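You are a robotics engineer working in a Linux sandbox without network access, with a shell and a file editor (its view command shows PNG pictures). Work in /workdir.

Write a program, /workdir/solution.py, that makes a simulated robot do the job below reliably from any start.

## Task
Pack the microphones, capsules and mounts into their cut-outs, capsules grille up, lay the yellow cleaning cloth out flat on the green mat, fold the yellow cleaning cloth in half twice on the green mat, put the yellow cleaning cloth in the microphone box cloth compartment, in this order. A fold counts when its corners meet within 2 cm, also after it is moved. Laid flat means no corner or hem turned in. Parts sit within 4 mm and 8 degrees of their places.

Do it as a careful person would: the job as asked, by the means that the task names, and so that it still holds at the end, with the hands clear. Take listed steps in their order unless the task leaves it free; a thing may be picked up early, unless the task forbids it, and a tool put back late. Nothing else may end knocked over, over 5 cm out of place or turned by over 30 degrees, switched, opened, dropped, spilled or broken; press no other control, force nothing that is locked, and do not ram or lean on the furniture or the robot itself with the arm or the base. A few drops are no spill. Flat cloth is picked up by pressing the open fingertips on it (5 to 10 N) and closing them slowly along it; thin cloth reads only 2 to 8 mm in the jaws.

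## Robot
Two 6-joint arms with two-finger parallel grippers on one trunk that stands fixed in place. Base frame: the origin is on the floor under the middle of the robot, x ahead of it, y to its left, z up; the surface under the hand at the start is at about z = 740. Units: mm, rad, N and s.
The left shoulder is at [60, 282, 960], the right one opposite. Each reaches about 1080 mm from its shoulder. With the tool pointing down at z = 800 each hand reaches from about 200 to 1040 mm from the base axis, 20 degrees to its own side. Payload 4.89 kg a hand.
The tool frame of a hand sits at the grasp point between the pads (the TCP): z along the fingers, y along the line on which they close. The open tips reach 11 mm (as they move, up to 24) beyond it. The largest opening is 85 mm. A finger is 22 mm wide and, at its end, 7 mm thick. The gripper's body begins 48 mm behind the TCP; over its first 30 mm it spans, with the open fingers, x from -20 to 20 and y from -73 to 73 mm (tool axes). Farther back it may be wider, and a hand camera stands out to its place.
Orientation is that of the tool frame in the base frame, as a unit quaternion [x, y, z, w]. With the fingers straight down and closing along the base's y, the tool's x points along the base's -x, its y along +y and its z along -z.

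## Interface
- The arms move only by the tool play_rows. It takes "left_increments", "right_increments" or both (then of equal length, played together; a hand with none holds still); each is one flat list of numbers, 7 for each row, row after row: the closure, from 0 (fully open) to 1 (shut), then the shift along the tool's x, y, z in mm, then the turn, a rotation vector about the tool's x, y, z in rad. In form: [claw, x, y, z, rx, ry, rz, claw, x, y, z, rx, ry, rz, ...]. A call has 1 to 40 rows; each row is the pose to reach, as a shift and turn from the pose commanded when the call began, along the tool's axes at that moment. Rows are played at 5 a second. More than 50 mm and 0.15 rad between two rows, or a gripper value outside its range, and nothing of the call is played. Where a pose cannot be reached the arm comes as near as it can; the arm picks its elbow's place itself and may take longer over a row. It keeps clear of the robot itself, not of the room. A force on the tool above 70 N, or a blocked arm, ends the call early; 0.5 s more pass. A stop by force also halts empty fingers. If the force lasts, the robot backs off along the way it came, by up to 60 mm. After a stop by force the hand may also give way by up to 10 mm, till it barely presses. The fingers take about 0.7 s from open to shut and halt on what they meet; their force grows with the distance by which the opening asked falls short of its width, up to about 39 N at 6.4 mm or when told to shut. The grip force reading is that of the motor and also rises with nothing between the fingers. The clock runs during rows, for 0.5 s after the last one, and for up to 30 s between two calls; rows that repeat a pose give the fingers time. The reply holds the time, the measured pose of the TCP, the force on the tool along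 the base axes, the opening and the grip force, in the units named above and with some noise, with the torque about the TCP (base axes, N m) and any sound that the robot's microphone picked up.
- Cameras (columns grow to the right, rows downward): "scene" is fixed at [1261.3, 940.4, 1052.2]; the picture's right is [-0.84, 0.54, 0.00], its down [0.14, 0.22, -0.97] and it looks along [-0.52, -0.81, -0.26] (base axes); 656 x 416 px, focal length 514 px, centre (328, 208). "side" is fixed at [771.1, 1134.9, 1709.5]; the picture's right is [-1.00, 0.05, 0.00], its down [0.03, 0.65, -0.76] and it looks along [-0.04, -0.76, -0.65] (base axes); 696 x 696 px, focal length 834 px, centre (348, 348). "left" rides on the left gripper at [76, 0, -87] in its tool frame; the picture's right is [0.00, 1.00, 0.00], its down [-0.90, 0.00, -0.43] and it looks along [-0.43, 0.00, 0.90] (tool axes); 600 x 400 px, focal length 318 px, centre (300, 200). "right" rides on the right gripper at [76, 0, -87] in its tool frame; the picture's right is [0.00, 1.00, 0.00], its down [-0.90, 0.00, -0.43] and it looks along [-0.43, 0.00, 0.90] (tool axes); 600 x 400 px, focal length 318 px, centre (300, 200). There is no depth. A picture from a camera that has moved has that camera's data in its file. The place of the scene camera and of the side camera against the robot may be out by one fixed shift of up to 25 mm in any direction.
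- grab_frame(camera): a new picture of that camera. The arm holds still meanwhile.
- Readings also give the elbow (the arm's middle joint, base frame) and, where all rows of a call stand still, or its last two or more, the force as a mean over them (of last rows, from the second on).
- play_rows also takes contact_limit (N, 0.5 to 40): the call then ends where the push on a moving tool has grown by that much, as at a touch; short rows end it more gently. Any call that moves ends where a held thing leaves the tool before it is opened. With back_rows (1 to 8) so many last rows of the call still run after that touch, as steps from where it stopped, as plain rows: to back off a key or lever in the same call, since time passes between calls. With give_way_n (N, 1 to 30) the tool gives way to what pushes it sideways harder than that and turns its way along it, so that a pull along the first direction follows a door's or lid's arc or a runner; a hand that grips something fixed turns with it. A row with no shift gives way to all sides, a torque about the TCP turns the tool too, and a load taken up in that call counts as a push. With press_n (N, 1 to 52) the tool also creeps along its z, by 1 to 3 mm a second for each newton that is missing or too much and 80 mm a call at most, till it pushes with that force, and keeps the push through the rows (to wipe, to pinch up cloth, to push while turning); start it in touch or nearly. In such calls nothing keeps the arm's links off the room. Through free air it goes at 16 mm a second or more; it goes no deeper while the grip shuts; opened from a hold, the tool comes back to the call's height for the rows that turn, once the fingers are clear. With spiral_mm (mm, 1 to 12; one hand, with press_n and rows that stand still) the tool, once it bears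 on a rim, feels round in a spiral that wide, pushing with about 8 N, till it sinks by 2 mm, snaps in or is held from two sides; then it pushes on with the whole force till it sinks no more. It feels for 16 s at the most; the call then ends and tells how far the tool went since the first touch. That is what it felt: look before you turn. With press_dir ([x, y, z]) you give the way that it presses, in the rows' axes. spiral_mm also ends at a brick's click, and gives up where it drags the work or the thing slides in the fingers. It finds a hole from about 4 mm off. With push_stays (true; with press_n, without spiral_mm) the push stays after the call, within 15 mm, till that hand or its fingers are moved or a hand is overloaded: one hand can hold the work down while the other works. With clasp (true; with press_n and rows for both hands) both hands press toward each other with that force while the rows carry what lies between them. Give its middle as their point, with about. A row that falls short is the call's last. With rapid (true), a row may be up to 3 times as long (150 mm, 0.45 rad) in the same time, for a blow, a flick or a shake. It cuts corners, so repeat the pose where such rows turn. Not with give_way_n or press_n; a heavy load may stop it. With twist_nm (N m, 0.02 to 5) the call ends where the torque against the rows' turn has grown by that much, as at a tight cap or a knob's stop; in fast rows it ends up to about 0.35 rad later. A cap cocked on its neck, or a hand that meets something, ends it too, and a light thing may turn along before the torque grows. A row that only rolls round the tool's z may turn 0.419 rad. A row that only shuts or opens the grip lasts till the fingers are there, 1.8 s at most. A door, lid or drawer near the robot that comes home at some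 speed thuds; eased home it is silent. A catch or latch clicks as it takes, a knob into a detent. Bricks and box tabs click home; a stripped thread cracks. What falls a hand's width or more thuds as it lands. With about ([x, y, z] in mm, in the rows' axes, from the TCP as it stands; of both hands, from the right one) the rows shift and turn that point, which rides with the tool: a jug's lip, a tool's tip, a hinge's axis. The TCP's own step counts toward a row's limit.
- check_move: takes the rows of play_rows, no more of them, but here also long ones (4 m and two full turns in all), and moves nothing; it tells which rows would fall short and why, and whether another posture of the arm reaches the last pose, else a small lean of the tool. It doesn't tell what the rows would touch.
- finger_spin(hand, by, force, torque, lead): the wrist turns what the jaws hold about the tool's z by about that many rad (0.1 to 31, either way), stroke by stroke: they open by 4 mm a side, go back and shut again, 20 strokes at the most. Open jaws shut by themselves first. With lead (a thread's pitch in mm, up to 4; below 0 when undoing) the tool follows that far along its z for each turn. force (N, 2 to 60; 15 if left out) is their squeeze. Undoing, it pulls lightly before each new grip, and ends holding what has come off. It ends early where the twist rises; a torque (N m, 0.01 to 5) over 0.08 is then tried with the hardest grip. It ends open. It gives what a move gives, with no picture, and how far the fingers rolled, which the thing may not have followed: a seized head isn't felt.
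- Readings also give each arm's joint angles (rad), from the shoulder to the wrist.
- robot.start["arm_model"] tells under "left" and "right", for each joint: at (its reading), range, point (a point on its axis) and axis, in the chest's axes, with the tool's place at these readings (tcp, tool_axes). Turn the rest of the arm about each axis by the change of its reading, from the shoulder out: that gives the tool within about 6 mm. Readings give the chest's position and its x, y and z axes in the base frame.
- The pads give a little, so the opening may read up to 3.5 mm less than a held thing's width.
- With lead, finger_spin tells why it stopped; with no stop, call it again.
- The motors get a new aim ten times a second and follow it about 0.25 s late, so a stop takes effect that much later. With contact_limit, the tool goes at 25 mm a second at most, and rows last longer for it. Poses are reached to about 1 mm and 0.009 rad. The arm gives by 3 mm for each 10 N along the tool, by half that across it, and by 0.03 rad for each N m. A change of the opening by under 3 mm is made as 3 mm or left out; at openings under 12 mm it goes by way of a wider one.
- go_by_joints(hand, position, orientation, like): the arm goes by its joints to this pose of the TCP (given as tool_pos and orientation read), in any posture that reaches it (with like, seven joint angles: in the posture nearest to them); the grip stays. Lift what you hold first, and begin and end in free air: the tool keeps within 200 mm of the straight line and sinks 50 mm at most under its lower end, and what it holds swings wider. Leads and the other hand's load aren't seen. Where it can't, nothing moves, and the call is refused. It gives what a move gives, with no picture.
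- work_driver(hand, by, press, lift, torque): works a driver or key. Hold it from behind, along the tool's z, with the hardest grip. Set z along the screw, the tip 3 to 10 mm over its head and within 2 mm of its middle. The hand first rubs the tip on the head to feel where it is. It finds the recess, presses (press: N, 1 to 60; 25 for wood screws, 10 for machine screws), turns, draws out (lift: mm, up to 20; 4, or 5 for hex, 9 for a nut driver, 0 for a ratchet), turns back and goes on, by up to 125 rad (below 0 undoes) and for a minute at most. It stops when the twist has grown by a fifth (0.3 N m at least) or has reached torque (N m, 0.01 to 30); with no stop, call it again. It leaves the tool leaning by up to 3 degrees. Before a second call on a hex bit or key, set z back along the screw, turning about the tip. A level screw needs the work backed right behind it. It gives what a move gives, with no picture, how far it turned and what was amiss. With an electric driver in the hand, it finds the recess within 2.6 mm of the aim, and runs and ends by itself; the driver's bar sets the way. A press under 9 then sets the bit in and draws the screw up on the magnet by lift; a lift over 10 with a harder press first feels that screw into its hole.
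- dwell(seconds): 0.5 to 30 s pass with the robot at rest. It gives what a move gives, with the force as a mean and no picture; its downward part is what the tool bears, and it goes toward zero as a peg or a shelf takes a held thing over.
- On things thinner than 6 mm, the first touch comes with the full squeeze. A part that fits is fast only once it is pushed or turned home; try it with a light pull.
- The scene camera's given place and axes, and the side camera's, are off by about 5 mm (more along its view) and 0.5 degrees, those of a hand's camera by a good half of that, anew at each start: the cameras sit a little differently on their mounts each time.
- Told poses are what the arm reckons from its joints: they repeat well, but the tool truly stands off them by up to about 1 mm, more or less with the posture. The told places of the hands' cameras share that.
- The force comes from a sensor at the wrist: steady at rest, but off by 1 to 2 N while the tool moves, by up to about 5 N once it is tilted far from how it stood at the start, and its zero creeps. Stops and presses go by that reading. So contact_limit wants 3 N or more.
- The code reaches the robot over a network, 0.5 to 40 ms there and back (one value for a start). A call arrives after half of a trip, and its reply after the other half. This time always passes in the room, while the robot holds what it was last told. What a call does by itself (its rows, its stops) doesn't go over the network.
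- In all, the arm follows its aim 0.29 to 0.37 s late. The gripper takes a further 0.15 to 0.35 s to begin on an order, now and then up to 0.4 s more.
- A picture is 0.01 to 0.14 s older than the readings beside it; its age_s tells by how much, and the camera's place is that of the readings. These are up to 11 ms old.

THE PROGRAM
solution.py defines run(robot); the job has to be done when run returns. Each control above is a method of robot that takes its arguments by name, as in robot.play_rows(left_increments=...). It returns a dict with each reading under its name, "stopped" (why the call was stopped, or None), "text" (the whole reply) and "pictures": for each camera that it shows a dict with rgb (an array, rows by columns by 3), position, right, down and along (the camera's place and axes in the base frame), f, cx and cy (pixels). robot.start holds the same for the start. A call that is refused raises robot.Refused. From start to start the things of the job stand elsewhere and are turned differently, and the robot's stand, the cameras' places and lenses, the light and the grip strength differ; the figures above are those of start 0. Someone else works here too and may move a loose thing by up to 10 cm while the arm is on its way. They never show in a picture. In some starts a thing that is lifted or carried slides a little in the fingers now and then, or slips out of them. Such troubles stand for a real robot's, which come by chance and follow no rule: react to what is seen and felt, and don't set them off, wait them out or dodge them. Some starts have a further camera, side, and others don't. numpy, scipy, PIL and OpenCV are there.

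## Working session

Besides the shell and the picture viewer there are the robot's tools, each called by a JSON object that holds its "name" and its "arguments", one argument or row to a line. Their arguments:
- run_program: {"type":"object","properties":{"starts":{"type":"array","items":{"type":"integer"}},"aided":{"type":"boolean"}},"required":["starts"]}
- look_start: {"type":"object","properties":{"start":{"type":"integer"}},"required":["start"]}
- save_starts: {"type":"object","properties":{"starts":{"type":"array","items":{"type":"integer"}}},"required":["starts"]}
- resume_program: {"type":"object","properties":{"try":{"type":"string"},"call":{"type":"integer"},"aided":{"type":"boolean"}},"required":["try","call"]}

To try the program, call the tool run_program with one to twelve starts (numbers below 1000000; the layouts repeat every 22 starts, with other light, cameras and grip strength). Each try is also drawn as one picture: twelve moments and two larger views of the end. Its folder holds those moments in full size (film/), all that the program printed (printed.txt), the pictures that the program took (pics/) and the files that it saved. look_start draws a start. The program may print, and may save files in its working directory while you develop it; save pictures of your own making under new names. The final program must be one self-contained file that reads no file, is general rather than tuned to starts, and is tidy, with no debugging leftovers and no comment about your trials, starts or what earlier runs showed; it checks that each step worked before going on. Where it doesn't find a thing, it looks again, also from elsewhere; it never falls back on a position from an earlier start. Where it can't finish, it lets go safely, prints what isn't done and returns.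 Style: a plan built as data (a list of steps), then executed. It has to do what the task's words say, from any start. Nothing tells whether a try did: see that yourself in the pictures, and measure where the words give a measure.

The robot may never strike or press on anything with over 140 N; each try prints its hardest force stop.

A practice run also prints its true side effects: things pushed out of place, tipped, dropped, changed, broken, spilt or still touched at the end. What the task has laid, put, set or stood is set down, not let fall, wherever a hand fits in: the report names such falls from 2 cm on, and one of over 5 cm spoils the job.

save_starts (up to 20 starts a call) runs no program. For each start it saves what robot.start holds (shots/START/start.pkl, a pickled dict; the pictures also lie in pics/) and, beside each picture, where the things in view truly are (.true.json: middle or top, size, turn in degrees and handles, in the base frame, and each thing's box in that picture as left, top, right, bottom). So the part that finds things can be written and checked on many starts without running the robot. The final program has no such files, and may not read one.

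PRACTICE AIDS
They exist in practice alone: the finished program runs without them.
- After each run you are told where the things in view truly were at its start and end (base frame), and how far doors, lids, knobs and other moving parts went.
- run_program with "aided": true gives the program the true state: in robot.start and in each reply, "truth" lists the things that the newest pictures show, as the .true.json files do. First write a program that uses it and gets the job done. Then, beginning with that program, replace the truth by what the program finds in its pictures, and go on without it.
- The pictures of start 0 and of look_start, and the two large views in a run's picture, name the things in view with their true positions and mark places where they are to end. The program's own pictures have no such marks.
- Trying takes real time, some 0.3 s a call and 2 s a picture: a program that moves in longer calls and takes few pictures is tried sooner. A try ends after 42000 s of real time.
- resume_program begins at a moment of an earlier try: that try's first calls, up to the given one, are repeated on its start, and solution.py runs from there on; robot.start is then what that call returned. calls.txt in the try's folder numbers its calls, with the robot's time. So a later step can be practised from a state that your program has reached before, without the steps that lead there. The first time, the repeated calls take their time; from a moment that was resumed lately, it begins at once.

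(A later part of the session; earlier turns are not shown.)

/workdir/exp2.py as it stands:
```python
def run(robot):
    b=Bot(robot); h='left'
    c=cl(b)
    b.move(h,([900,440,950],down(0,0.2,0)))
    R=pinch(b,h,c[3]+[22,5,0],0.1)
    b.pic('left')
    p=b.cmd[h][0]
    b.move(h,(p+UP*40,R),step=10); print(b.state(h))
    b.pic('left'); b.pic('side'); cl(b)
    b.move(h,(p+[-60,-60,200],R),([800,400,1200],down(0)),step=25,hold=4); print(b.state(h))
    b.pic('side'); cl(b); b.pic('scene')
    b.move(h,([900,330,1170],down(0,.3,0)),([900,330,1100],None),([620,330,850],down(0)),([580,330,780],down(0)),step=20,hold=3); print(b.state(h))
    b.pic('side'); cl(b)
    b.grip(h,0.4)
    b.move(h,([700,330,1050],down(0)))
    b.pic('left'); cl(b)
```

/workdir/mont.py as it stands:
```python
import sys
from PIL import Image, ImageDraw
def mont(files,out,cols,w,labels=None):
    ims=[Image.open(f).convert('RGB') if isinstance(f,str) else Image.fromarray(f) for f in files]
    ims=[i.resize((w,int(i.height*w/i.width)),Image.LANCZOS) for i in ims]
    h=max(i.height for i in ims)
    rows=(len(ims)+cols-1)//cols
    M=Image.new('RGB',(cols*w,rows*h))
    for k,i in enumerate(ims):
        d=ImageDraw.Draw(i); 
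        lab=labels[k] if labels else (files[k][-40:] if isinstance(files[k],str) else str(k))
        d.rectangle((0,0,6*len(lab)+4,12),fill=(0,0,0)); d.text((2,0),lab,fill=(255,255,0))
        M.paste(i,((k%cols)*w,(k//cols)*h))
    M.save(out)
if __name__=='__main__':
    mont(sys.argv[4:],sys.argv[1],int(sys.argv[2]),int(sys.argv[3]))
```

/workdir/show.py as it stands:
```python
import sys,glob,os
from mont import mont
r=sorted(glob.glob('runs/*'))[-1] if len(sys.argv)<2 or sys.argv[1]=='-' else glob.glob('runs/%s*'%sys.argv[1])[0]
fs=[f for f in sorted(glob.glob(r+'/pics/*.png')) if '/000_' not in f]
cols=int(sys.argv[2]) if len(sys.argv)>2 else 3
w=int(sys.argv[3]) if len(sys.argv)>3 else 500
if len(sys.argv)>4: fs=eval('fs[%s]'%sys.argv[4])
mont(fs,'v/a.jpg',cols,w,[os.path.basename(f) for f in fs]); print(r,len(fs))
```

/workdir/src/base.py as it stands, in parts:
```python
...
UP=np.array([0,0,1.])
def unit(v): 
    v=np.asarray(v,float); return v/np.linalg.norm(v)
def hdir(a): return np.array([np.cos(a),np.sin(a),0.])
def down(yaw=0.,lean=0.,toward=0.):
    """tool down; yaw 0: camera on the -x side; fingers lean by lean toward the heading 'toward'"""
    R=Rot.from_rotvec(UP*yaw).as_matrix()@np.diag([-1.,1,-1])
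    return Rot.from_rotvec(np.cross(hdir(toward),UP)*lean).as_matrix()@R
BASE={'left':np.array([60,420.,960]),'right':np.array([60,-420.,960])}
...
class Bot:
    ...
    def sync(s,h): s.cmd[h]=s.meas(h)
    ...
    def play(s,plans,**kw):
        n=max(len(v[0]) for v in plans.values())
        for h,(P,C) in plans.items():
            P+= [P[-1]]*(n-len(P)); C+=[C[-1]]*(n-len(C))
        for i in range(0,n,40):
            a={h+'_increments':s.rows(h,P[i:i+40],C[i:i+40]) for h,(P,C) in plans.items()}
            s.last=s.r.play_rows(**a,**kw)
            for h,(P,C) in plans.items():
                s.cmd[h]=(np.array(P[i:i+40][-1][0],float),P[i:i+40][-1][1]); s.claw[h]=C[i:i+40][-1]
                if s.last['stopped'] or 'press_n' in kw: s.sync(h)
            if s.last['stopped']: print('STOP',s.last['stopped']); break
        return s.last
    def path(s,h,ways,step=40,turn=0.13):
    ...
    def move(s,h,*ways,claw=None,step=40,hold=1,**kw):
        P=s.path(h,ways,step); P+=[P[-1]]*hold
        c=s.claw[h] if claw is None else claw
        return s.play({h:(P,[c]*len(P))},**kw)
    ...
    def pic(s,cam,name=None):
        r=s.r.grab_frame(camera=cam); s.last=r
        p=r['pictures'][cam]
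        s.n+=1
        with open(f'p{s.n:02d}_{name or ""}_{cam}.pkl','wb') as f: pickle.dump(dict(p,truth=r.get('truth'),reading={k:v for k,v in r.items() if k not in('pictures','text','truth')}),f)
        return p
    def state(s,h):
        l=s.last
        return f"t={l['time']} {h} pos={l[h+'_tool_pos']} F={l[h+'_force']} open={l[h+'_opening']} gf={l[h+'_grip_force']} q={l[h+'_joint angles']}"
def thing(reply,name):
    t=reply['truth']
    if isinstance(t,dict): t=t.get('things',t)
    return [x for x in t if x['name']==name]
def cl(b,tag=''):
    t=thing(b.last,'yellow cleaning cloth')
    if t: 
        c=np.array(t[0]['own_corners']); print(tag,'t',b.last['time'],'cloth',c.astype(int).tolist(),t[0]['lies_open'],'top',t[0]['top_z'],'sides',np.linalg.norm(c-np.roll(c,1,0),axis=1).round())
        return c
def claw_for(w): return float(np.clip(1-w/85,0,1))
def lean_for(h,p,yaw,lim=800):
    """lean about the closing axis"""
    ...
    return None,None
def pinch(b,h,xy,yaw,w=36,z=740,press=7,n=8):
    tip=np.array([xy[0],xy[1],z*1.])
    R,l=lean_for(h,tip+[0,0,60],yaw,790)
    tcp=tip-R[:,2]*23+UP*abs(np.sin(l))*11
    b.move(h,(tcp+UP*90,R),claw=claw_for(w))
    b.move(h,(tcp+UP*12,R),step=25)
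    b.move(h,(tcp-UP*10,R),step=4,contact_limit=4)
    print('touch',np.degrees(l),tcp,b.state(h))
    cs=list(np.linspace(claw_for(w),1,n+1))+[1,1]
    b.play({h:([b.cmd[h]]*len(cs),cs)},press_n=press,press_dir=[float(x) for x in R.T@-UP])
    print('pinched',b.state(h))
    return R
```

{"name": "run_program", "arguments": {
  "starts": [0],
  "aided": true
}}

```text
start 0: the program crashed; ended at 19 s after 9 calls; force stops 0; side effects: mic cloth is still touched; picture: runs/004_start0/film.png
truly, at the start (base frame, mm): microphone box middle [550.0, 83.0, 754.0], turned -49.0 degrees; pencil microphone middle [579.0, 141.0, 758.0], turned 45.0 degrees; microphone capsule middle [644.0, 61.0, 762.0], turned 131.0 degrees; swivel mount middle [520.0, 130.0, 764.0], turned 37.0 degrees; pencil microphone middle [625.0, 171.0, 758.0], turned 38.0 degrees; microphone capsule middle [688.0, 99.0, 762.0], turned 131.0 degrees; swivel mount middle [575.0, 65.0, 764.0], turned 44.0 degrees; yellow cleaning cloth middle [1033.0, 566.0, 756.0], its own corners [[1016.0, 436.0, 741.0], [1052.0, 541.0, 742.0], [1080.0, 676.0, 742.0], [947.0, 553.0, 742.0]], 31% lying open; green mat top [845.0, 279.0, 740.0], turned -135.0 degrees; microphone box cloth compartment top [598.0, 124.0, 748.0], turned -49.0 degrees; blue jack lead middle [543.0, -260.0, 743.0]; red jack lead middle [592.0, -210.0, 743.0]; blue jack plug middle [637.0, -329.0, 747.0], turned -135.0 degrees; blue jack plug middle [612.0, -354.0, 747.0], turned -135.0 degrees; red jack plug middle [661.0, -305.0, 747.0], turned -135.0 degrees; red jack plug middle [687.0, -279.0, 747.0], turned -135.0 degrees
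truly, at the end (base frame, mm): microphone box middle [550.0, 83.0, 754.0], turned -49.0 degrees; pencil microphone middle [579.0, 141.0, 758.0], turned 45.0 degrees; microphone capsule middle [644.0, 61.0, 762.0], turned 131.0 degrees; swivel mount middle [520.0, 130.0, 764.0], turned 37.0 degrees; pencil microphone middle [625.0, 171.0, 758.0], turned 38.0 degrees; microphone capsule middle [688.0, 99.0, 762.0], turned 131.0 degrees; swivel mount middle [575.0, 65.0, 764.0], turned 44.0 degrees; yellow cleaning cloth middle [1031.0, 565.0, 758.0], its own corners [[1015.0, 437.0, 741.0], [1052.0, 541.0, 742.0], [1080.0, 676.0, 743.0], [956.0, 557.0, 777.0]], 31% lying open; green mat top [845.0, 279.0, 740.0], turned -135.0 degrees; microphone box cloth compartment top [598.0, 124.0, 748.0], turned -49.0 degrees; blue jack lead middle [543.0, -260.0, 743.0]; red jack lead middle [592.0, -210.0, 743.0]; blue jack plug middle [637.0, -329.0, 747.0], turned -135.0 degrees; blue jack plug middle [612.0, -354.0, 747.0], turned -135.0 degrees; red jack plug middle [661.0, -305.0, 747.0], turned -135.0 degrees; red jack plug middle [687.0, -279.0, 747.0], turned -135.0 degrees
 t 0.0 cloth [[1016, 436, 741], [1052, 541, 742], [1080, 676, 742], [947, 553, 742]] 0.31 top 797.0 sides [136. 111. 138. 181.]
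STOP stopped in row 5 (left hand): the force on the tool changed by as much as was asked; the commanded pose now lies on the row's line, as far along as the tool got
touch 7.499999999999999 [966.  557.7 764.2] t=8.0 left pos=[966.0, 558.0, 765.9] F=[-0.4, 0.1, 1.4] open=35.5 gf=0.5 q=[-0.305, 1.223, 0.0, 0.637, 1.99, 1.541, -0.208]
pinched t=17.4 left pos=[966.2, 557.9, 766.7] F=[-0.4, 0.6, 6.9] open=2.5 gf=7.6 q=[-0.305, 1.225, 0.0, 0.634, 1.986, 1.545, -0.206]
t=19.1 left pos=[965.8, 557.8, 802.5] F=[-0.5, 0.2, -0.2] open=2.0 gf=5.5 q=[-0.305, 1.187, 0.0, 0.614, 1.929, 1.545, -0.206]
Traceback (most recent call last):
  File "solution.py", line 113, in run
    b.pic('left'); b.pic('side'); cl(b)
                                  ~~^^^
  File "solution.py", line 81, in cl
    c=np.array(t[0]['own_corners']); print(tag,'t',b.last['time'],'cloth',c.astype(int).tolist(),t[0]['lies_open'],'top',t[0]['top_z'],'sides',np.linalg.norm(c-np.roll(c,1,0),axis=1).round())
                                                   ~~~~~~^^^^^^^^
KeyError: 'time'
```

```bash
cd /workdir; python3 show.py - 4 450
```

```text
runs/004_start0 3
```

View /workdir/v/a.jpg

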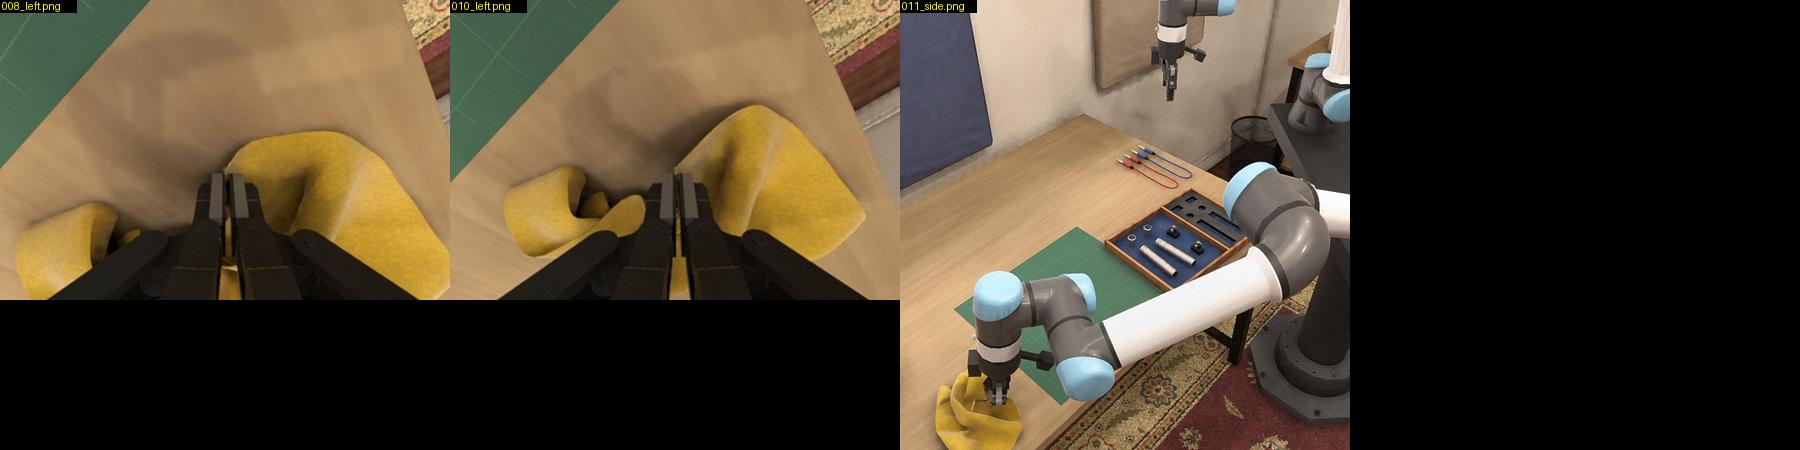

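```bash
cd /workdir; sed -i 's/r=s.r.grab_frame(camera=cam); s.last=r/r=s.r.grab_frame(camera=cam); s.last=dict(s.last,**r)/' src/base.py; sed -i "s/reading={k:v for k,v in r.items()/reading={k:v for k,v in s.last.items()/" src/base.py; cat src/base.py exp2.py > solution.py
```

```text
(no output)
```

{"name": "run_program", "arguments": {
  "starts": [0],
  "aided": true
}}

```text
start 0: the program ran to its end; ended at 37 s after 17 calls; force stops 0; side effects: none; picture: runs/005_start0/film.png
truly, at the start (base frame, mm): microphone box middle [550.0, 83.0, 754.0], turned -49.0 degrees; pencil microphone middle [579.0, 141.0, 758.0], turned 45.0 degrees; microphone capsule middle [644.0, 61.0, 762.0], turned 131.0 degrees; swivel mount middle [520.0, 130.0, 764.0], turned 37.0 degrees; pencil microphone middle [625.0, 171.0, 758.0], turned 38.0 degrees; microphone capsule middle [688.0, 99.0, 762.0], turned 131.0 degrees; swivel mount middle [575.0, 65.0, 764.0], turned 44.0 degrees; yellow cleaning cloth middle [1033.0, 566.0, 756.0], its own corners [[1016.0, 436.0, 741.0], [1052.0, 541.0, 742.0], [1080.0, 676.0, 742.0], [947.0, 553.0, 742.0]], 31% lying open; green mat top [845.0, 279.0, 740.0], turned -135.0 degrees; microphone box cloth compartment top [598.0, 124.0, 748.0], turned -49.0 degrees; blue jack lead middle [543.0, -260.0, 743.0]; red jack lead middle [592.0, -210.0, 743.0]; blue jack plug middle [637.0, -329.0, 747.0], turned -135.0 degrees; blue jack plug middle [612.0, -354.0, 747.0], turned -135.0 degrees; red jack plug middle [661.0, -305.0, 747.0], turned -135.0 degrees; red jack plug middle [687.0, -279.0, 747.0], turned -135.0 degrees
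truly, at the end (base frame, mm): microphone box middle [550.0, 83.0, 754.0], turned -49.0 degrees; pencil microphone middle [579.0, 141.0, 758.0], turned 45.0 degrees; microphone capsule middle [644.0, 61.0, 762.0], turned 131.0 degrees; swivel mount middle [520.0, 130.0, 764.0], turned 37.0 degrees; pencil microphone middle [625.0, 171.0, 758.0], turned 38.0 degrees; microphone capsule middle [688.0, 99.0, 762.0], turned 131.0 degrees; swivel mount middle [575.0, 65.0, 764.0], turned 44.0 degrees; yellow cleaning cloth middle [746.0, 365.0, 749.0], its own corners [[797.0, 291.0, 769.0], [910.0, 415.0, 750.0], [728.0, 333.0, 741.0], [575.0, 326.0, 739.0]], 48% lying open; green mat top [845.0, 279.0, 740.0], turned -135.0 degrees; microphone box cloth compartment top [598.0, 124.0, 748.0], turned -49.0 degrees; blue jack lead middle [543.0, -260.0, 743.0]; red jack lead middle [592.0, -210.0, 743.0]; blue jack plug middle [637.0, -329.0, 747.0], turned -135.0 degrees; blue jack plug middle [612.0, -354.0, 747.0], turned -135.0 degrees; red jack plug middle [661.0, -305.0, 747.0], turned -135.0 degrees; red jack plug middle [687.0, -279.0, 747.0], turned -135.0 degrees
 t 0.0 cloth [[1016, 436, 741], [1052, 541, 742], [1080, 676, 742], [947, 553, 742]] 0.31 top 797.0 sides [136. 111. 138. 181.]
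STOP stopped in row 5 (left hand): the force on the tool changed by as much as was asked; the commanded pose now lies on the row's line, as far along as the tool got
touch 7.499999999999999 [966.  557.7 764.2] t=8.0 left pos=[966.0, 558.0, 765.9] F=[-0.4, 0.1, 1.4] open=35.5 gf=0.5 q=[-0.305, 1.223, 0.0, 0.637, 1.99, 1.541, -0.208]
pinched t=17.4 left pos=[966.2, 557.9, 766.7] F=[-0.4, 0.6, 6.9] open=2.5 gf=7.6 q=[-0.305, 1.225, 0.0, 0.634, 1.986, 1.545, -0.206]
t=19.1 left pos=[965.7, 557.9, 802.1] F=[-0.7, 0.3, -0.2] open=2.0 gf=5.5 q=[-0.305, 1.187, 0.0, 0.616, 1.929, 1.545, -0.206]
 t 19.1 cloth [[1015, 437, 741], [1052, 541, 742], [1080, 676, 743], [956, 558, 776]] 0.31 top 797.0 sides [139. 110. 138. 174.]
t=24.3 left pos=[799.4, 400.6, 1195.7] F=[0.1, -0.2, -1.1] open=2.0 gf=5.6 q=[-0.155, 0.661, 0.0, 0.539, 1.206, 1.571, -0.15]
 t 24.3 cloth [[809, 336, 925], [807, 420, 799], [763, 454, 914], [787, 401, 1171]] 0.14 top 1181.0 sides [255. 151. 128. 264.]
t=32.6 left pos=[580.2, 329.6, 775.8] F=[-0.5, -0.6, 0.7] open=2.0 gf=5.4 q=[-0.086, 0.461, 0.0, 2.079, 2.539, 1.571, -0.082]
 t 32.6 cloth [[797, 291, 769], [910, 415, 750], [728, 333, 741], [567, 330, 752]] 0.47 top 781.0 sides [234. 169. 200. 161.]
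 t 37.0 cloth [[797, 291, 769], [910, 415, 750], [728, 333, 741], [575, 326, 739]] 0.48 top 778.0 sides [227. 169. 200. 153.]
```

```bash
cd /workdir; python3 show.py - 3 560 3:
```

```text
runs/005_start0 4
```

View /workdir/v/a.jpg

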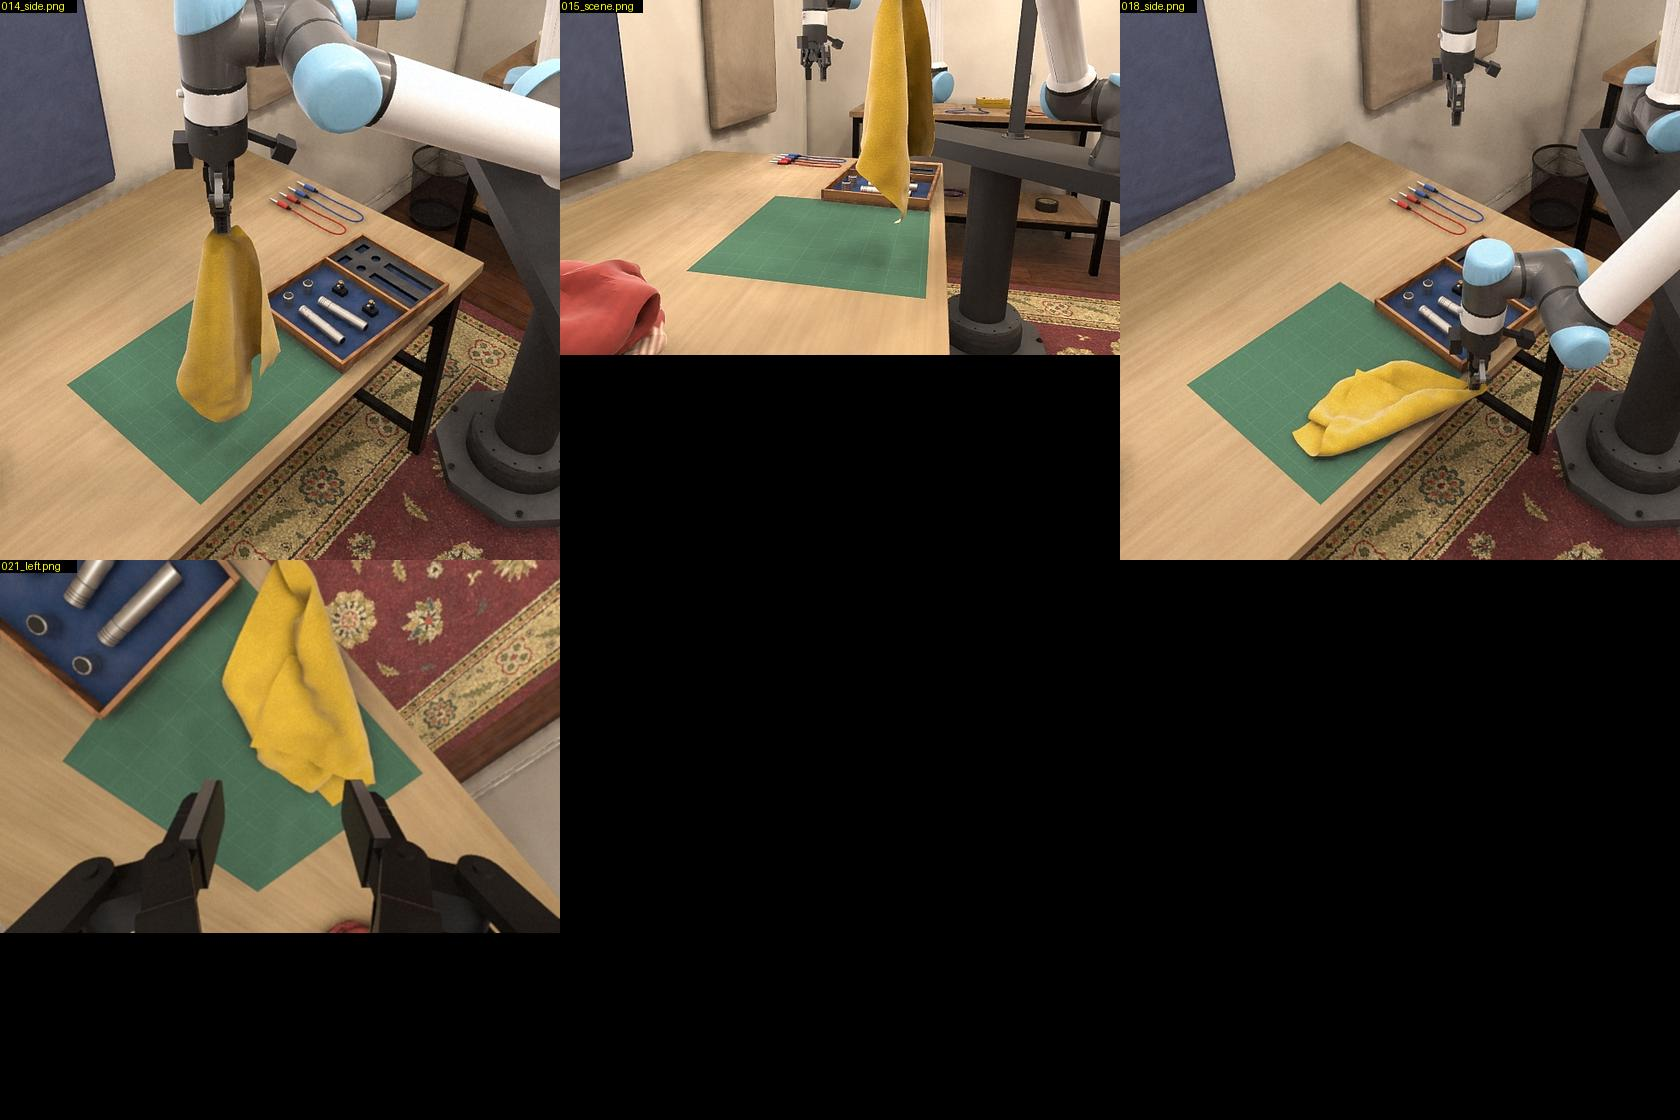

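```bash
cd /workdir; which gcc cc g++ clang tcc; pip list 2>/dev/null | head -30; python3 - <<'E'
import re
s=open('src/base.py').read()
s=s.replace("""                if s.last['stopped'] or 'press_n' in kw: s.sync(h)""","""                if s.last['stopped'] or 'press_n' in kw or (np.linalg.norm(s.last[h+'_force'])<3.5 and np.allclose(P[-1][0],P[max(-2,-len(P))][0])): s.sync(h)""")
s=s[:s.index('def pinch(')]
s+='''def pinch(b,h,xy,yaw,w=36,z=742,depth=2.,n=6,via=()):
    tip=np.array([xy[0],xy[1],z*1.])
    R,l=lean_for(h,tip+[0,0,60],yaw,795)
    tcp=tip-R[:,2]*23+UP*abs(np.sin(l))*11
    b.move(h,*via,(tcp+UP*70,R),(tcp+UP*15,R),claw=claw_for(w))
    P=[(tcp+UP*k,R) for k in (8,3,0,-depth)]; C=[claw_for(w)]*4
    for k,c in enumerate(np.linspace(claw_for(w),1,n+1)[1:]):
        P.append((tcp-UP*(depth+0.3*(k%2)-0.15*k),R)); C.append(c)
    P+=[P[-1]]; C+=[1]
    b.play({h:(P,C)})
    print('pinched',np.degrees(l),tcp,b.state(h))
    return R
class Mat:
    def __init__(s,reply):
        m=thing(reply,'green mat')[0]; s.c=np.array(m['top']); a=np.radians(m['yaw'])
        s.u=-hdir(a); s.v=hdir(a+np.pi/2); s.av=a+np.pi/2; s.au=a+np.pi
    def __call__(s,u,v,z): return s.c+s.u*u+s.v*v+UP*(z-740)
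'''
open('src/base.py','w').write(s)
E
cat > exp3.py <<'E'
def run(robot):
    t0=time.time()
    b=Bot(robot); h='left'; M=Mat(robot.start)
    c=cl(b); cen=np.array(thing(robot.start,'yellow cleaning cloth')[0]['centre'])
    d=unit((cen-c[0])*[1,1,0])
    R=pinch(b,h,c[0]+d*15,0.1)
    p=b.cmd[h][0]
    b.move(h,(p+UP*100,R),(p+[-100,-20,300],down(0)),(M(60,-260,1190),down(M.av)),step=45,hold=2); print(b.state(h),time.time()-t0)
    b.pic('scene'); cl(b)
    b.move(h,(M(60,-260,800),None),step=45,hold=0)
    b.move(h,(M(60,-100,785),None),(M(40,230,775),down(M.av,0.5,M.av)),step=30,hold=1);print(b.state(h),time.time()-t0)
    P=b.path(h,[(M(40,230,776),None),(M(40,230,777),None),(M(40,230,780),None),(M(30,200,880),None),(M(0,20,1080),down(M.av))],45)
    b.play({h:(P,[0.6]*len(P))})
    b.pic('left'); cl(b); print(time.time()-t0)
E
cat src/base.py exp3.py > solution.py
```

```text
which: no gcc in (/usr/local/sbin:/usr/local/bin:/usr/sbin:/usr/bin:/sbin:/bin)
which: no cc in (/usr/local/sbin:/usr/local/bin:/usr/sbin:/usr/bin:/sbin:/bin)
which: no g++ in (/usr/local/sbin:/usr/local/bin:/usr/sbin:/usr/bin:/sbin:/bin)
which: no clang in (/usr/local/sbin:/usr/local/bin:/usr/sbin:/usr/bin:/sbin:/bin)
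which: no tcc in (/usr/local/sbin:/usr/local/bin:/usr/sbin:/usr/bin:/sbin:/bin)
```

{"name": "run_program", "arguments": {
  "starts": [1,4,7,13],
  "aided": true
}}

```text
start 1: the program ran to its end; ended at 21 s after 8 calls; force stops 0; side effects: none; picture: runs/006_start1/film.png
truly, at the start (base frame, mm): microphone box middle [725.0, 58.0, 754.0], turned -124.0 degrees; pencil microphone middle [788.0, 46.0, 758.0], turned -30.0 degrees; microphone capsule middle [730.0, -39.0, 762.0], turned 56.0 degrees; swivel mount middle [762.0, 100.0, 764.0], turned -38.0 degrees; pencil microphone middle [830.0, 9.0, 758.0], turned -37.0 degrees; microphone capsule middle [778.0, -71.0, 762.0], turned 56.0 degrees; swivel mount middle [715.0, 29.0, 764.0], turned -31.0 degrees; yellow cleaning cloth middle [1033.0, 603.0, 757.0], its own corners [[1017.0, 489.0, 741.0], [1040.0, 585.0, 740.0], [1072.0, 719.0, 743.0], [953.0, 560.0, 742.0]], 29% lying open; green mat top [845.0, 350.0, 740.0], turned -135.0 degrees; microphone box cloth compartment top [777.0, 23.0, 748.0], turned -124.0 degrees; red jack plug middle [661.0, -234.0, 747.0], turned -135.0 degrees; blue jack plug middle [637.0, -258.0, 747.0], turned -135.0 degrees; red jack plug middle [687.0, -209.0, 747.0], turned -135.0 degrees; blue jack plug middle [612.0, -284.0, 747.0], turned -135.0 degrees; red jack lead middle [592.0, -140.0, 743.0]; blue jack lead middle [543.0, -189.0, 743.0]
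truly, at the end (base frame, mm): microphone box middle [725.0, 58.0, 754.0], turned -124.0 degrees; pencil microphone middle [788.0, 46.0, 758.0], turned -30.0 degrees; microphone capsule middle [730.0, -39.0, 762.0], turned 56.0 degrees; swivel mount middle [762.0, 100.0, 764.0], turned -38.0 degrees; pencil microphone middle [830.0, 9.0, 758.0], turned -37.0 degrees; microphone capsule middle [778.0, -71.0, 762.0], turned 56.0 degrees; swivel mount middle [715.0, 29.0, 764.0], turned -31.0 degrees; yellow cleaning cloth middle [979.0, 336.0, 752.0], its own corners [[1042.0, 211.0, 754.0], [990.0, 271.0, 741.0], [946.0, 500.0, 741.0], [939.0, 419.0, 742.0]], 30% lying open; green mat top [845.0, 350.0, 740.0], turned -135.0 degrees; microphone box cloth compartment top [777.0, 23.0, 748.0], turned -124.0 degrees; red jack plug middle [661.0, -234.0, 747.0], turned -135.0 degrees; blue jack plug middle [637.0, -258.0, 747.0], turned -135.0 degrees; red jack plug middle [687.0, -209.0, 747.0], turned -135.0 degrees; blue jack plug middle [612.0, -284.0, 747.0], turned -135.0 degrees; red jack lead middle [592.0, -140.0, 743.0]; blue jack lead middle [543.0, -189.0, 743.0]
 t 0.0 cloth [[1017, 489, 741], [1040, 585, 740], [1072, 719, 743], [953, 560, 742]] 0.29 top 792.0 sides [ 96.  99. 138. 199.]
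pinched 14.999999999999998 [1013.2  503.3  767.1] t=8.6 left pos=[1014.1, 503.3, 769.3] F=[-1.3, -0.5, 6.8] open=1.9 gf=34.1 q=[-0.237, 1.292, 0.0, 0.541, 2.096, 1.532, -0.131]
t=10.9 left pos=[917.2, 484.8, 1054.8] F=[0.2, 0.6, -0.1] open=1.6 gf=33.8 q=[-0.234, 1.134, 0.0, 0.028, 1.18, 1.566, -0.225] 73.89833807945251
 t 10.9 cloth [[904, 484, 1030], [833, 508, 785], [1029, 559, 741], [969, 544, 782]] 0.16 top 1041.0 sides [263. 256. 207.  74.]
t=17.9 left pos=[1034.4, 215.3, 774.9] F=[0.8, 0.4, 1.0] open=1.6 gf=34.1 q=[-0.014, 1.374, 0.0, 0.435, 2.168, 1.218, -0.737] 141.47053503990173
 t 21.4 cloth [[1042, 211, 754], [990, 271, 741], [946, 500, 741], [939, 419, 742]] 0.3 top 779.0 sides [232.  80. 233.  81.]
154.84682631492615

start 4: the program ran to its end; ended at 29 s after 8 calls; force stops 0; side effects: none; picture: runs/006_start4/film.png
truly, at the start (base frame, mm): microphone box middle [677.0, 77.0, 754.0], turned -143.0 degrees; pencil microphone middle [733.0, 44.0, 758.0], turned -49.0 degrees; microphone capsule middle [649.0, -16.0, 762.0], turned 37.0 degrees; swivel mount middle [725.0, 104.0, 764.0], turned -57.0 degrees; pencil microphone middle [760.0, -4.0, 758.0], turned -56.0 degrees; microphone capsule middle [684.0, -62.0, 762.0], turned 37.0 degrees; swivel mount middle [657.0, 53.0, 764.0], turned -50.0 degrees; yellow cleaning cloth middle [1053.0, 503.0, 759.0], its own corners [[1036.0, 389.0, 741.0], [1058.0, 484.0, 741.0], [1103.0, 602.0, 743.0], [964.0, 476.0, 742.0]], 29% lying open; green mat top [845.0, 279.0, 740.0], turned -135.0 degrees; microphone box cloth compartment top [714.0, 27.0, 748.0], turned -143.0 degrees; red jack lead middle [592.0, -211.0, 743.0]; blue jack lead middle [543.0, -260.0, 743.0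]; red jack plug middle [661.0, -305.0, 747.0], turned -135.0 degrees; blue jack plug middle [637.0, -329.0, 747.0], turned -135.0 degrees; red jack plug middle [687.0, -279.0, 747.0], turned -135.0 degrees; blue jack plug middle [612.0, -354.0, 747.0], turned -135.0 degrees
truly, at the end (base frame, mm): microphone box middle [677.0, 77.0, 754.0], turned -143.0 degrees; pencil microphone middle [733.0, 44.0, 758.0], turned -49.0 degrees; microphone capsule middle [649.0, -16.0, 762.0], turned 37.0 degrees; swivel mount middle [725.0, 104.0, 764.0], turned -57.0 degrees; pencil microphone middle [760.0, -4.0, 758.0], turned -56.0 degrees; microphone capsule middle [684.0, -62.0, 762.0], turned 37.0 degrees; swivel mount middle [657.0, 53.0, 764.0], turned -50.0 degrees; yellow cleaning cloth middle [969.0, 303.0, 747.0], its own corners [[1030.0, 142.0, 751.0], [947.0, 272.0, 741.0], [1016.0, 493.0, 742.0], [896.0, 351.0, 742.0]], 46% lying open; green mat top [845.0, 279.0, 740.0], turned -135.0 degrees; microphone box cloth compartment top [714.0, 27.0, 748.0], turned -143.0 degrees; red jack lead middle [592.0, -211.0, 743.0]; blue jack lead middle [543.0, -260.0, 743.0]; red jack plug middle [661.0, -305.0, 747.0], turned -135.0 degrees; blue jack plug middle [637.0, -329.0, 747.0], turned -135.0 degrees; red jack plug middle [687.0, -279.0, 747.0], turned -135.0 degrees; blue jack plug middle [612.0, -354.0, 747.0], turned -135.0 degrees
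 t 0.0 cloth [[1036, 389, 741], [1058, 484, 741], [1103, 602, 743], [964, 476, 742]] 0.29 top 797.0 sides [113.  98. 126. 188.]
pinched 20.0 [1030.4  403.1  767.4] t=14.1 left pos=[1030.2, 402.8, 767.7] F=[1.2, -0.7, 4.1] open=1.1 gf=43.4 q=[-0.122, 1.299, 0.0, 0.562, 2.204, 1.562, -0.017]
t=16.1 left pos=[955.1, 388.2, 1016.8] F=[0.3, 0.2, 0.0] open=1.1 gf=42.3 q=[-0.117, 1.197, 0.0, 0.024, 1.311, 1.562, -0.091] 118.85428237915039
 t 16.1 cloth [[941, 388, 992], [920, 355, 746], [1087, 535, 742], [873, 467, 750]] 0.3 top 1003.0 sides [263. 249. 246. 225.]
t=24.6 left pos=[1034.7, 144.6, 775.6] F=[-1.7, -0.3, 1.0] open=1.1 gf=43.3 q=[0.066, 1.466, 0.0, 0.243, 2.1, 1.25, -0.658] 185.382643699646
 t 28.6 cloth [[1030, 142, 751], [947, 272, 741], [1016, 493, 742], [896, 351, 742]] 0.46 top 765.0 sides [248. 155. 232. 186.]
198.27524995803833

start 7: the program ran to its end; ended at 23 s after 8 calls; force stops 0; side effects: none; picture: runs/006_start7/film.png
truly, at the start (base frame, mm): microphone box middle [682.0, 124.0, 754.0], turned 166.0 degrees; pencil microphone middle [692.0, 59.0, 758.0], turned -100.0 degrees; microphone capsule middle [593.0, 86.0, 762.0], turned -14.0 degrees; swivel mount middle [734.0, 103.0, 764.0], turned -108.0 degrees; pencil microphone middle [672.0, 8.0, 758.0], turned -107.0 degrees; microphone capsule middle [579.0, 30.0, 762.0], turned -14.0 degrees; swivel mount middle [651.0, 123.0, 764.0], turned -101.0 degrees; yellow cleaning cloth middle [990.0, 506.0, 758.0], its own corners [[968.0, 396.0, 741.0], [997.0, 490.0, 741.0], [990.0, 632.0, 741.0], [924.0, 453.0, 743.0]], 28% lying open; green mat top [845.0, 279.0, 740.0], turned -135.0 degrees; microphone box cloth compartment top [667.0, 62.0, 748.0], turned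 166.0 degrees; blue jack plug middle [637.0, -329.0, 747.0], turned -135.0 degrees; red jack plug middle [661.0, -305.0, 747.0], turned -135.0 degrees; blue jack plug middle [612.0, -354.0, 747.0], turned -135.0 degrees; red jack plug middle [687.0, -279.0, 747.0], turned -135.0 degrees; blue jack lead middle [543.0, -260.0, 743.0]; red jack lead middle [592.0, -211.0, 743.0]
truly, at the end (base frame, mm): microphone box middle [682.0, 124.0, 754.0], turned 166.0 degrees; pencil microphone middle [692.0, 59.0, 758.0], turned -100.0 degrees; microphone capsule middle [593.0, 86.0, 762.0], turned -14.0 degrees; swivel mount middle [734.0, 103.0, 764.0], turned -108.0 degrees; pencil microphone middle [672.0, 8.0, 758.0], turned -107.0 degrees; microphone capsule middle [579.0, 30.0, 762.0], turned -14.0 degrees; swivel mount middle [651.0, 123.0, 764.0], turned -101.0 degrees; yellow cleaning cloth middle [921.0, 285.0, 744.0], its own corners [[1038.0, 121.0, 745.0], [873.0, 316.0, 742.0], [758.0, 407.0, 741.0], [866.0, 295.0, 743.0]], 39% lying open; green mat top [845.0, 279.0, 740.0], turned -135.0 degrees; microphone box cloth compartment top [667.0, 62.0, 748.0], turned 166.0 degrees; blue jack plug middle [637.0, -329.0, 747.0], turned -135.0 degrees; red jack plug middle [661.0, -305.0, 747.0], turned -135.0 degrees; blue jack plug middle [612.0, -354.0, 747.0], turned -135.0 degrees; red jack plug middle [687.0, -279.0, 747.0], turned -135.0 degrees; blue jack lead middle [543.0, -260.0, 743.0]; red jack lead middle [592.0, -211.0, 743.0]
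 t 0.0 cloth [[968, 396, 741], [997, 490, 741], [990, 632, 741], [924, 453, 743]] 0.28 top 791.0 sides [ 72.  98. 142. 191.]
pinched 2.5 [969.9 410.6 765.5] t=8.1 left pos=[970.8, 410.5, 766.7] F=[-0.3, -0.1, 4.3] open=2.0 gf=37.3 q=[-0.138, 1.278, 0.0, 0.496, 1.817, 1.567, -0.031]
t=12.2 left pos=[702.6, 504.9, 1190.1] F=[-0.3, 0.1, -0.2] open=2.0 gf=37.8 q=[-0.342, 0.356, 0.0, 1.026, 1.384, 1.566, -1.126] 98.83910465240479
 t 12.2 cloth [[692, 515, 1173], [666, 529, 949], [687, 446, 815], [659, 529, 938]] 0.1 top 1185.0 sides [238. 226. 159. 151.]
t=19.4 left pos=[1036.5, 145.7, 773.8] F=[-0.6, -1.6, 0.8] open=2.0 gf=37.9 q=[0.066, 1.487, 0.0, 0.206, 2.082, 1.255, -0.653] 169.61490607261658
 t 22.9 cloth [[1038, 121, 745], [873, 316, 742], [758, 407, 741], [866, 295, 743]] 0.39 top 772.0 sides [245. 255. 147. 156.]
184.6662175655365

start 13: the program ran to its end; ended at 28 s after 8 calls; force stops 0; side effects: none; picture: runs/006_start13/film.png
truly, at the start (base frame, mm): microphone box middle [672.0, 49.0, 754.0], turned 48.0 degrees; pencil microphone middle [611.0, 70.0, 758.0], turned 142.0 degrees; microphone capsule middle [680.0, 146.0, 762.0], turned -132.0 degrees; swivel mount middle [630.0, 13.0, 764.0], turned 134.0 degrees; pencil microphone middle [574.0, 112.0, 758.0], turned 135.0 degrees; microphone capsule middle [637.0, 184.0, 762.0], turned -132.0 degrees; swivel mount middle [686.0, 77.0, 764.0], turned 141.0 degrees; yellow cleaning cloth middle [1011.0, 580.0, 756.0], its own corners [[988.0, 459.0, 741.0], [1006.0, 558.0, 741.0], [1023.0, 698.0, 743.0], [950.0, 531.0, 742.0]], 27% lying open; green mat top [845.0, 350.0, 740.0], turned -135.0 degrees; microphone box cloth compartment top [625.0, 91.0, 748.0], turned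 48.0 degrees; blue jack plug middle [637.0, -258.0, 747.0], turned -135.0 degrees; red jack plug middle [661.0, -234.0, 747.0], turned -135.0 degrees; blue jack plug middle [612.0, -284.0, 747.0], turned -135.0 degrees; blue jack lead middle [543.0, -189.0, 743.0]; red jack plug middle [687.0, -209.0, 747.0], turned -135.0 degrees; red jack lead middle [592.0, -140.0, 743.0]
truly, at the end (base frame, mm): microphone box middle [672.0, 49.0, 754.0], turned 48.0 degrees; pencil microphone middle [611.0, 70.0, 758.0], turned 142.0 degrees; microphone capsule middle [680.0, 146.0, 762.0], turned -132.0 degrees; swivel mount middle [630.0, 13.0, 764.0], turned 134.0 degrees; pencil microphone middle [574.0, 112.0, 758.0], turned 135.0 degrees; microphone capsule middle [637.0, 184.0, 762.0], turned -132.0 degrees; swivel mount middle [686.0, 77.0, 764.0], turned 141.0 degrees; yellow cleaning cloth middle [909.0, 362.0, 743.0], its own corners [[1037.0, 207.0, 741.0], [979.0, 470.0, 741.0], [710.0, 433.0, 750.0], [832.0, 360.0, 742.0]], 47% lying open; green mat top [845.0, 350.0, 740.0], turned -135.0 degrees; microphone box cloth compartment top [625.0, 91.0, 748.0], turned 48.0 degrees; blue jack plug middle [637.0, -258.0, 747.0], turned -135.0 degrees; red jack plug middle [661.0, -234.0, 747.0], turned -135.0 degrees; blue jack plug middle [612.0, -284.0, 747.0], turned -135.0 degrees; blue jack lead middle [543.0, -189.0, 743.0]; red jack plug middle [687.0, -209.0, 747.0], turned -135.0 degrees; red jack lead middle [592.0, -140.0, 743.0]
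 t 0.0 cloth [[988, 459, 741], [1006, 558, 741], [1023, 698, 743], [950, 531, 742]] 0.27 top 792.0 sides [ 81. 101. 141. 182.]
pinched 7.499999999999999 [987.8 473.4 766.2] t=13.2 left pos=[987.3, 474.1, 765.8] F=[-0.5, 0.4, 1.2] open=0.8 gf=30.4 q=[-0.206, 1.274, 0.0, 0.534, 1.941, 1.557, -0.112]
t=17.3 left pos=[705.1, 575.7, 1189.8] F=[-0.2, -0.2, 0.1] open=0.5 gf=29.1 q=[-0.44, 0.407, 0.0, 0.955, 1.354, 1.571, -1.218] 119.4316086769104
 t 17.3 cloth [[686, 577, 1164], [743, 606, 899], [727, 525, 763], [688, 538, 902]] 0.12 top 1169.0 sides [265. 273. 159. 145.]
t=24.3 left pos=[1034.7, 214.5, 775.1] F=[-1.8, -1.8, -1.3] open=0.5 gf=29.7 q=[-0.012, 1.375, 0.0, 0.426, 2.162, 1.222, -0.742] 172.3255705833435
 t 27.6 cloth [[1037, 207, 741], [979, 470, 741], [710, 433, 750], [832, 360, 742]] 0.47 top 759.0 sides [256. 269. 272. 142.]
184.29392385482788
```

```bash
cd /workdir; python3 mont.py v/a.jpg 4 450 $(ls runs/00[6-9]*/pics/*scene.png runs/00[6-9]*/pics/*left.png | grep -v /000_)
```

```text
(no output)
```

View /workdir/v/a.jpg

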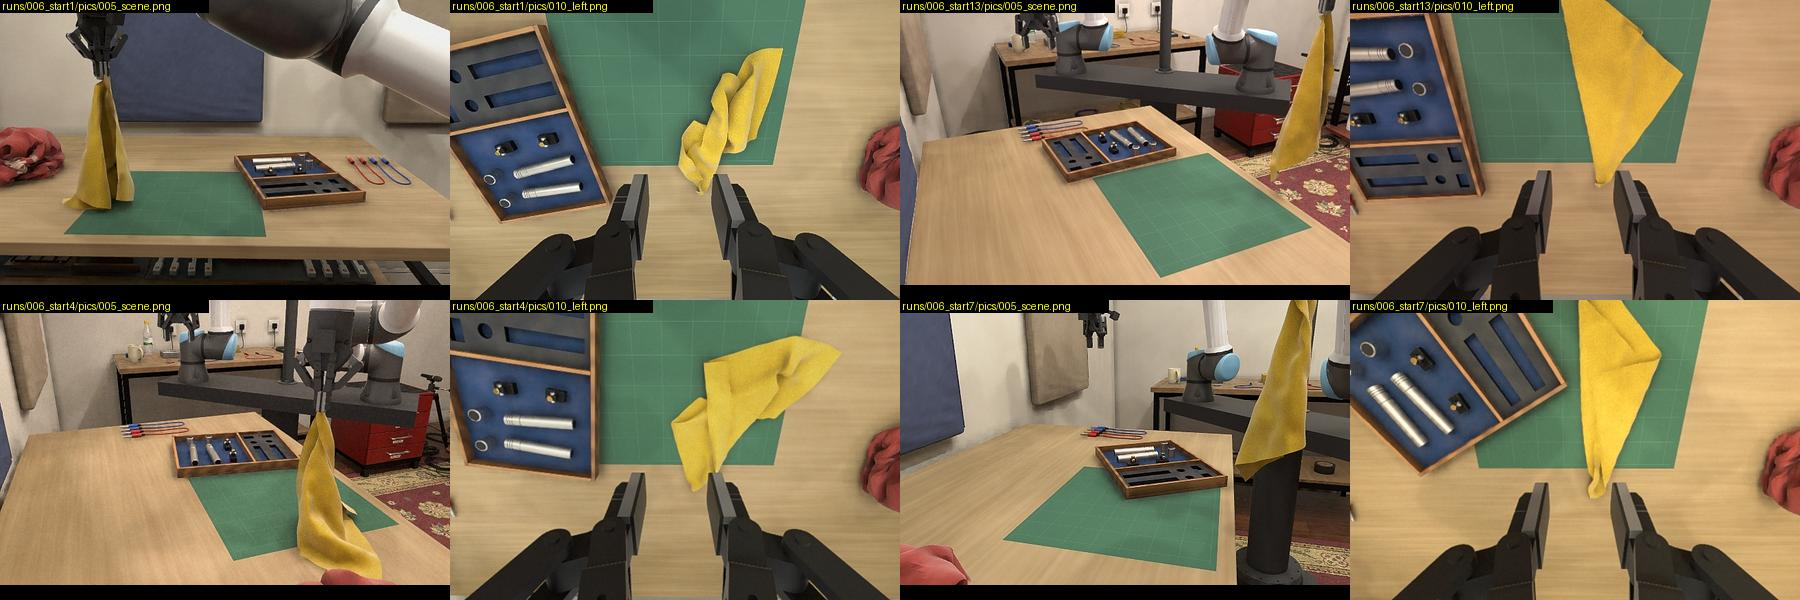

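```bash
cd /workdir; cat > lay.py <<'E'
import json,glob,pickle
import numpy as np
def layout(s):
    th={}
    for f in glob.glob(f'shots/{s}/pics/*.true.json'):
        for t in json.load(open(f))['things']: th.setdefault(t['name'],{})[tuple(t.get('centre',t.get('top')))]=t
    return {k:list(v.values()) for k,v in th.items()}
E
cat > reach.py <<'E'
exec(open('src/base.py').read())
from lay import layout
from mont import mont
ims=[]
for s in range(22):
    T=layout(s); m=T['green mat'][0]; bx=T['microphone box'][0]
    c=np.array(m['top'][:2]); a=np.radians(m['yaw']); u=-hdir(a)[:2]; v=hdir(a+np.pi/2)[:2]
    uv=lambda p: np.array([(np.array(p[:2])-c)@u,(np.array(p[:2])-c)@v])
    px=lambda q: (int(200-q[0]*0.4),int(180-q[1]*0.4))
    im=np.full((300,440,3),255,np.uint8)
    cv2.rectangle(im,px((-200,-185)),px((200,185)),(0,160,0),-1)
    y=np.radians(bx['yaw']); B=np.array([uv(np.array(bx['centre'])+hdir(y)*125*i+hdir(y+np.pi/2)*170*j) for i,j in((1,1),(1,-1),(-1,-1),(-1,1))])
    cv2.fillPoly(im,[np.array([px(q) for q in B])],(160,90,30))
    for h,col in(('left',(0,0,255)),('right',(255,0,0))):
        for r in (915,1020,1055): cv2.circle(im,px(uv(BASE[h])),int(r*.4),col,1)
    cv2.polylines(im,[np.array([px(uv(q)) for q in T['yellow cleaning cloth'][0]['corners']])],True,(200,200,0),2)
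    ims.append(im)
    print(s,'box umax %.0f at v %.0f'%(B[:,0].max(),B[B[:,0].argmax(),1]),'L',uv(BASE['left']),'R',uv(BASE['right']))
mont(ims,'v/a.jpg',5,360)
E
python3 reach.py
```

```text
0 box umax -169 at v -183 L [-455.4 -654.8] R [-1049.3   -60.8]
1 box umax -136 at v 265 L [-505.6 -604.6] R [-1099.6   -10.6]
2 box umax -46 at v 194 L [-505.6 -604.6] R [-1099.6   -10.6]
3 box umax -130 at v 302 L [-505.6 -604.6] R [-1099.6   -10.6]
4 box umax -114 at v -127 L [-455.4 -654.8] R [-1049.3   -60.8]
5 box umax -61 at v 166 L [-455.4 -654.8] R [-1049.3   -60.8]
6 box umax -60 at v -170 L [-455.4 -654.8] R [-1049.3   -60.8]
7 box umax -15 at v 14 L [-455.4 -654.8] R [-1049.3   -60.8]
8 box umax -133 at v 257 L [-455.4 -654.8] R [-1049.3   -60.8]
9 box umax -64 at v 95 L [-505.6 -604.6] R [-1099.6   -10.6]
10 box umax -32 at v 59 L [-504.9 -654.8] R [-1098.8   -60.8]
11 box umax -48 at v 136 L [-505.6 -604.6] R [-1099.6   -10.6]
12 box umax -58 at v 24 L [-505.6 -604.6] R [-1099.6   -10.6]
13 box umax -201 at v 254 L [-505.6 -604.6] R [-1099.6   -10.6]
14 box umax -33 at v 48 L [-455.4 -654.8] R [-1049.3   -60.8]
15 box umax -89 at v -2 L [ 225. -340.] R [-615. -340.]
16 box umax -142 at v -102 L [-455.4 -654.8] R [-1049.3   -60.8]
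17 box umax -26 at v -185 L [-455.4 -654.8] R [-1049.3   -60.8]
18 box umax -210 at v -21 L [-505.6 -604.6] R [-1099.6   -10.6]
19 box umax -62 at v 35 L [-505.6 -604.6] R [-1099.6   -10.6]
20 box umax -167 at v -46 L [-405.2 -705. ] R [-999.1 -111. ]
21 box umax -64 at v -12 L [-455.4 -654.8] R [-1049.3   -60.8]
```

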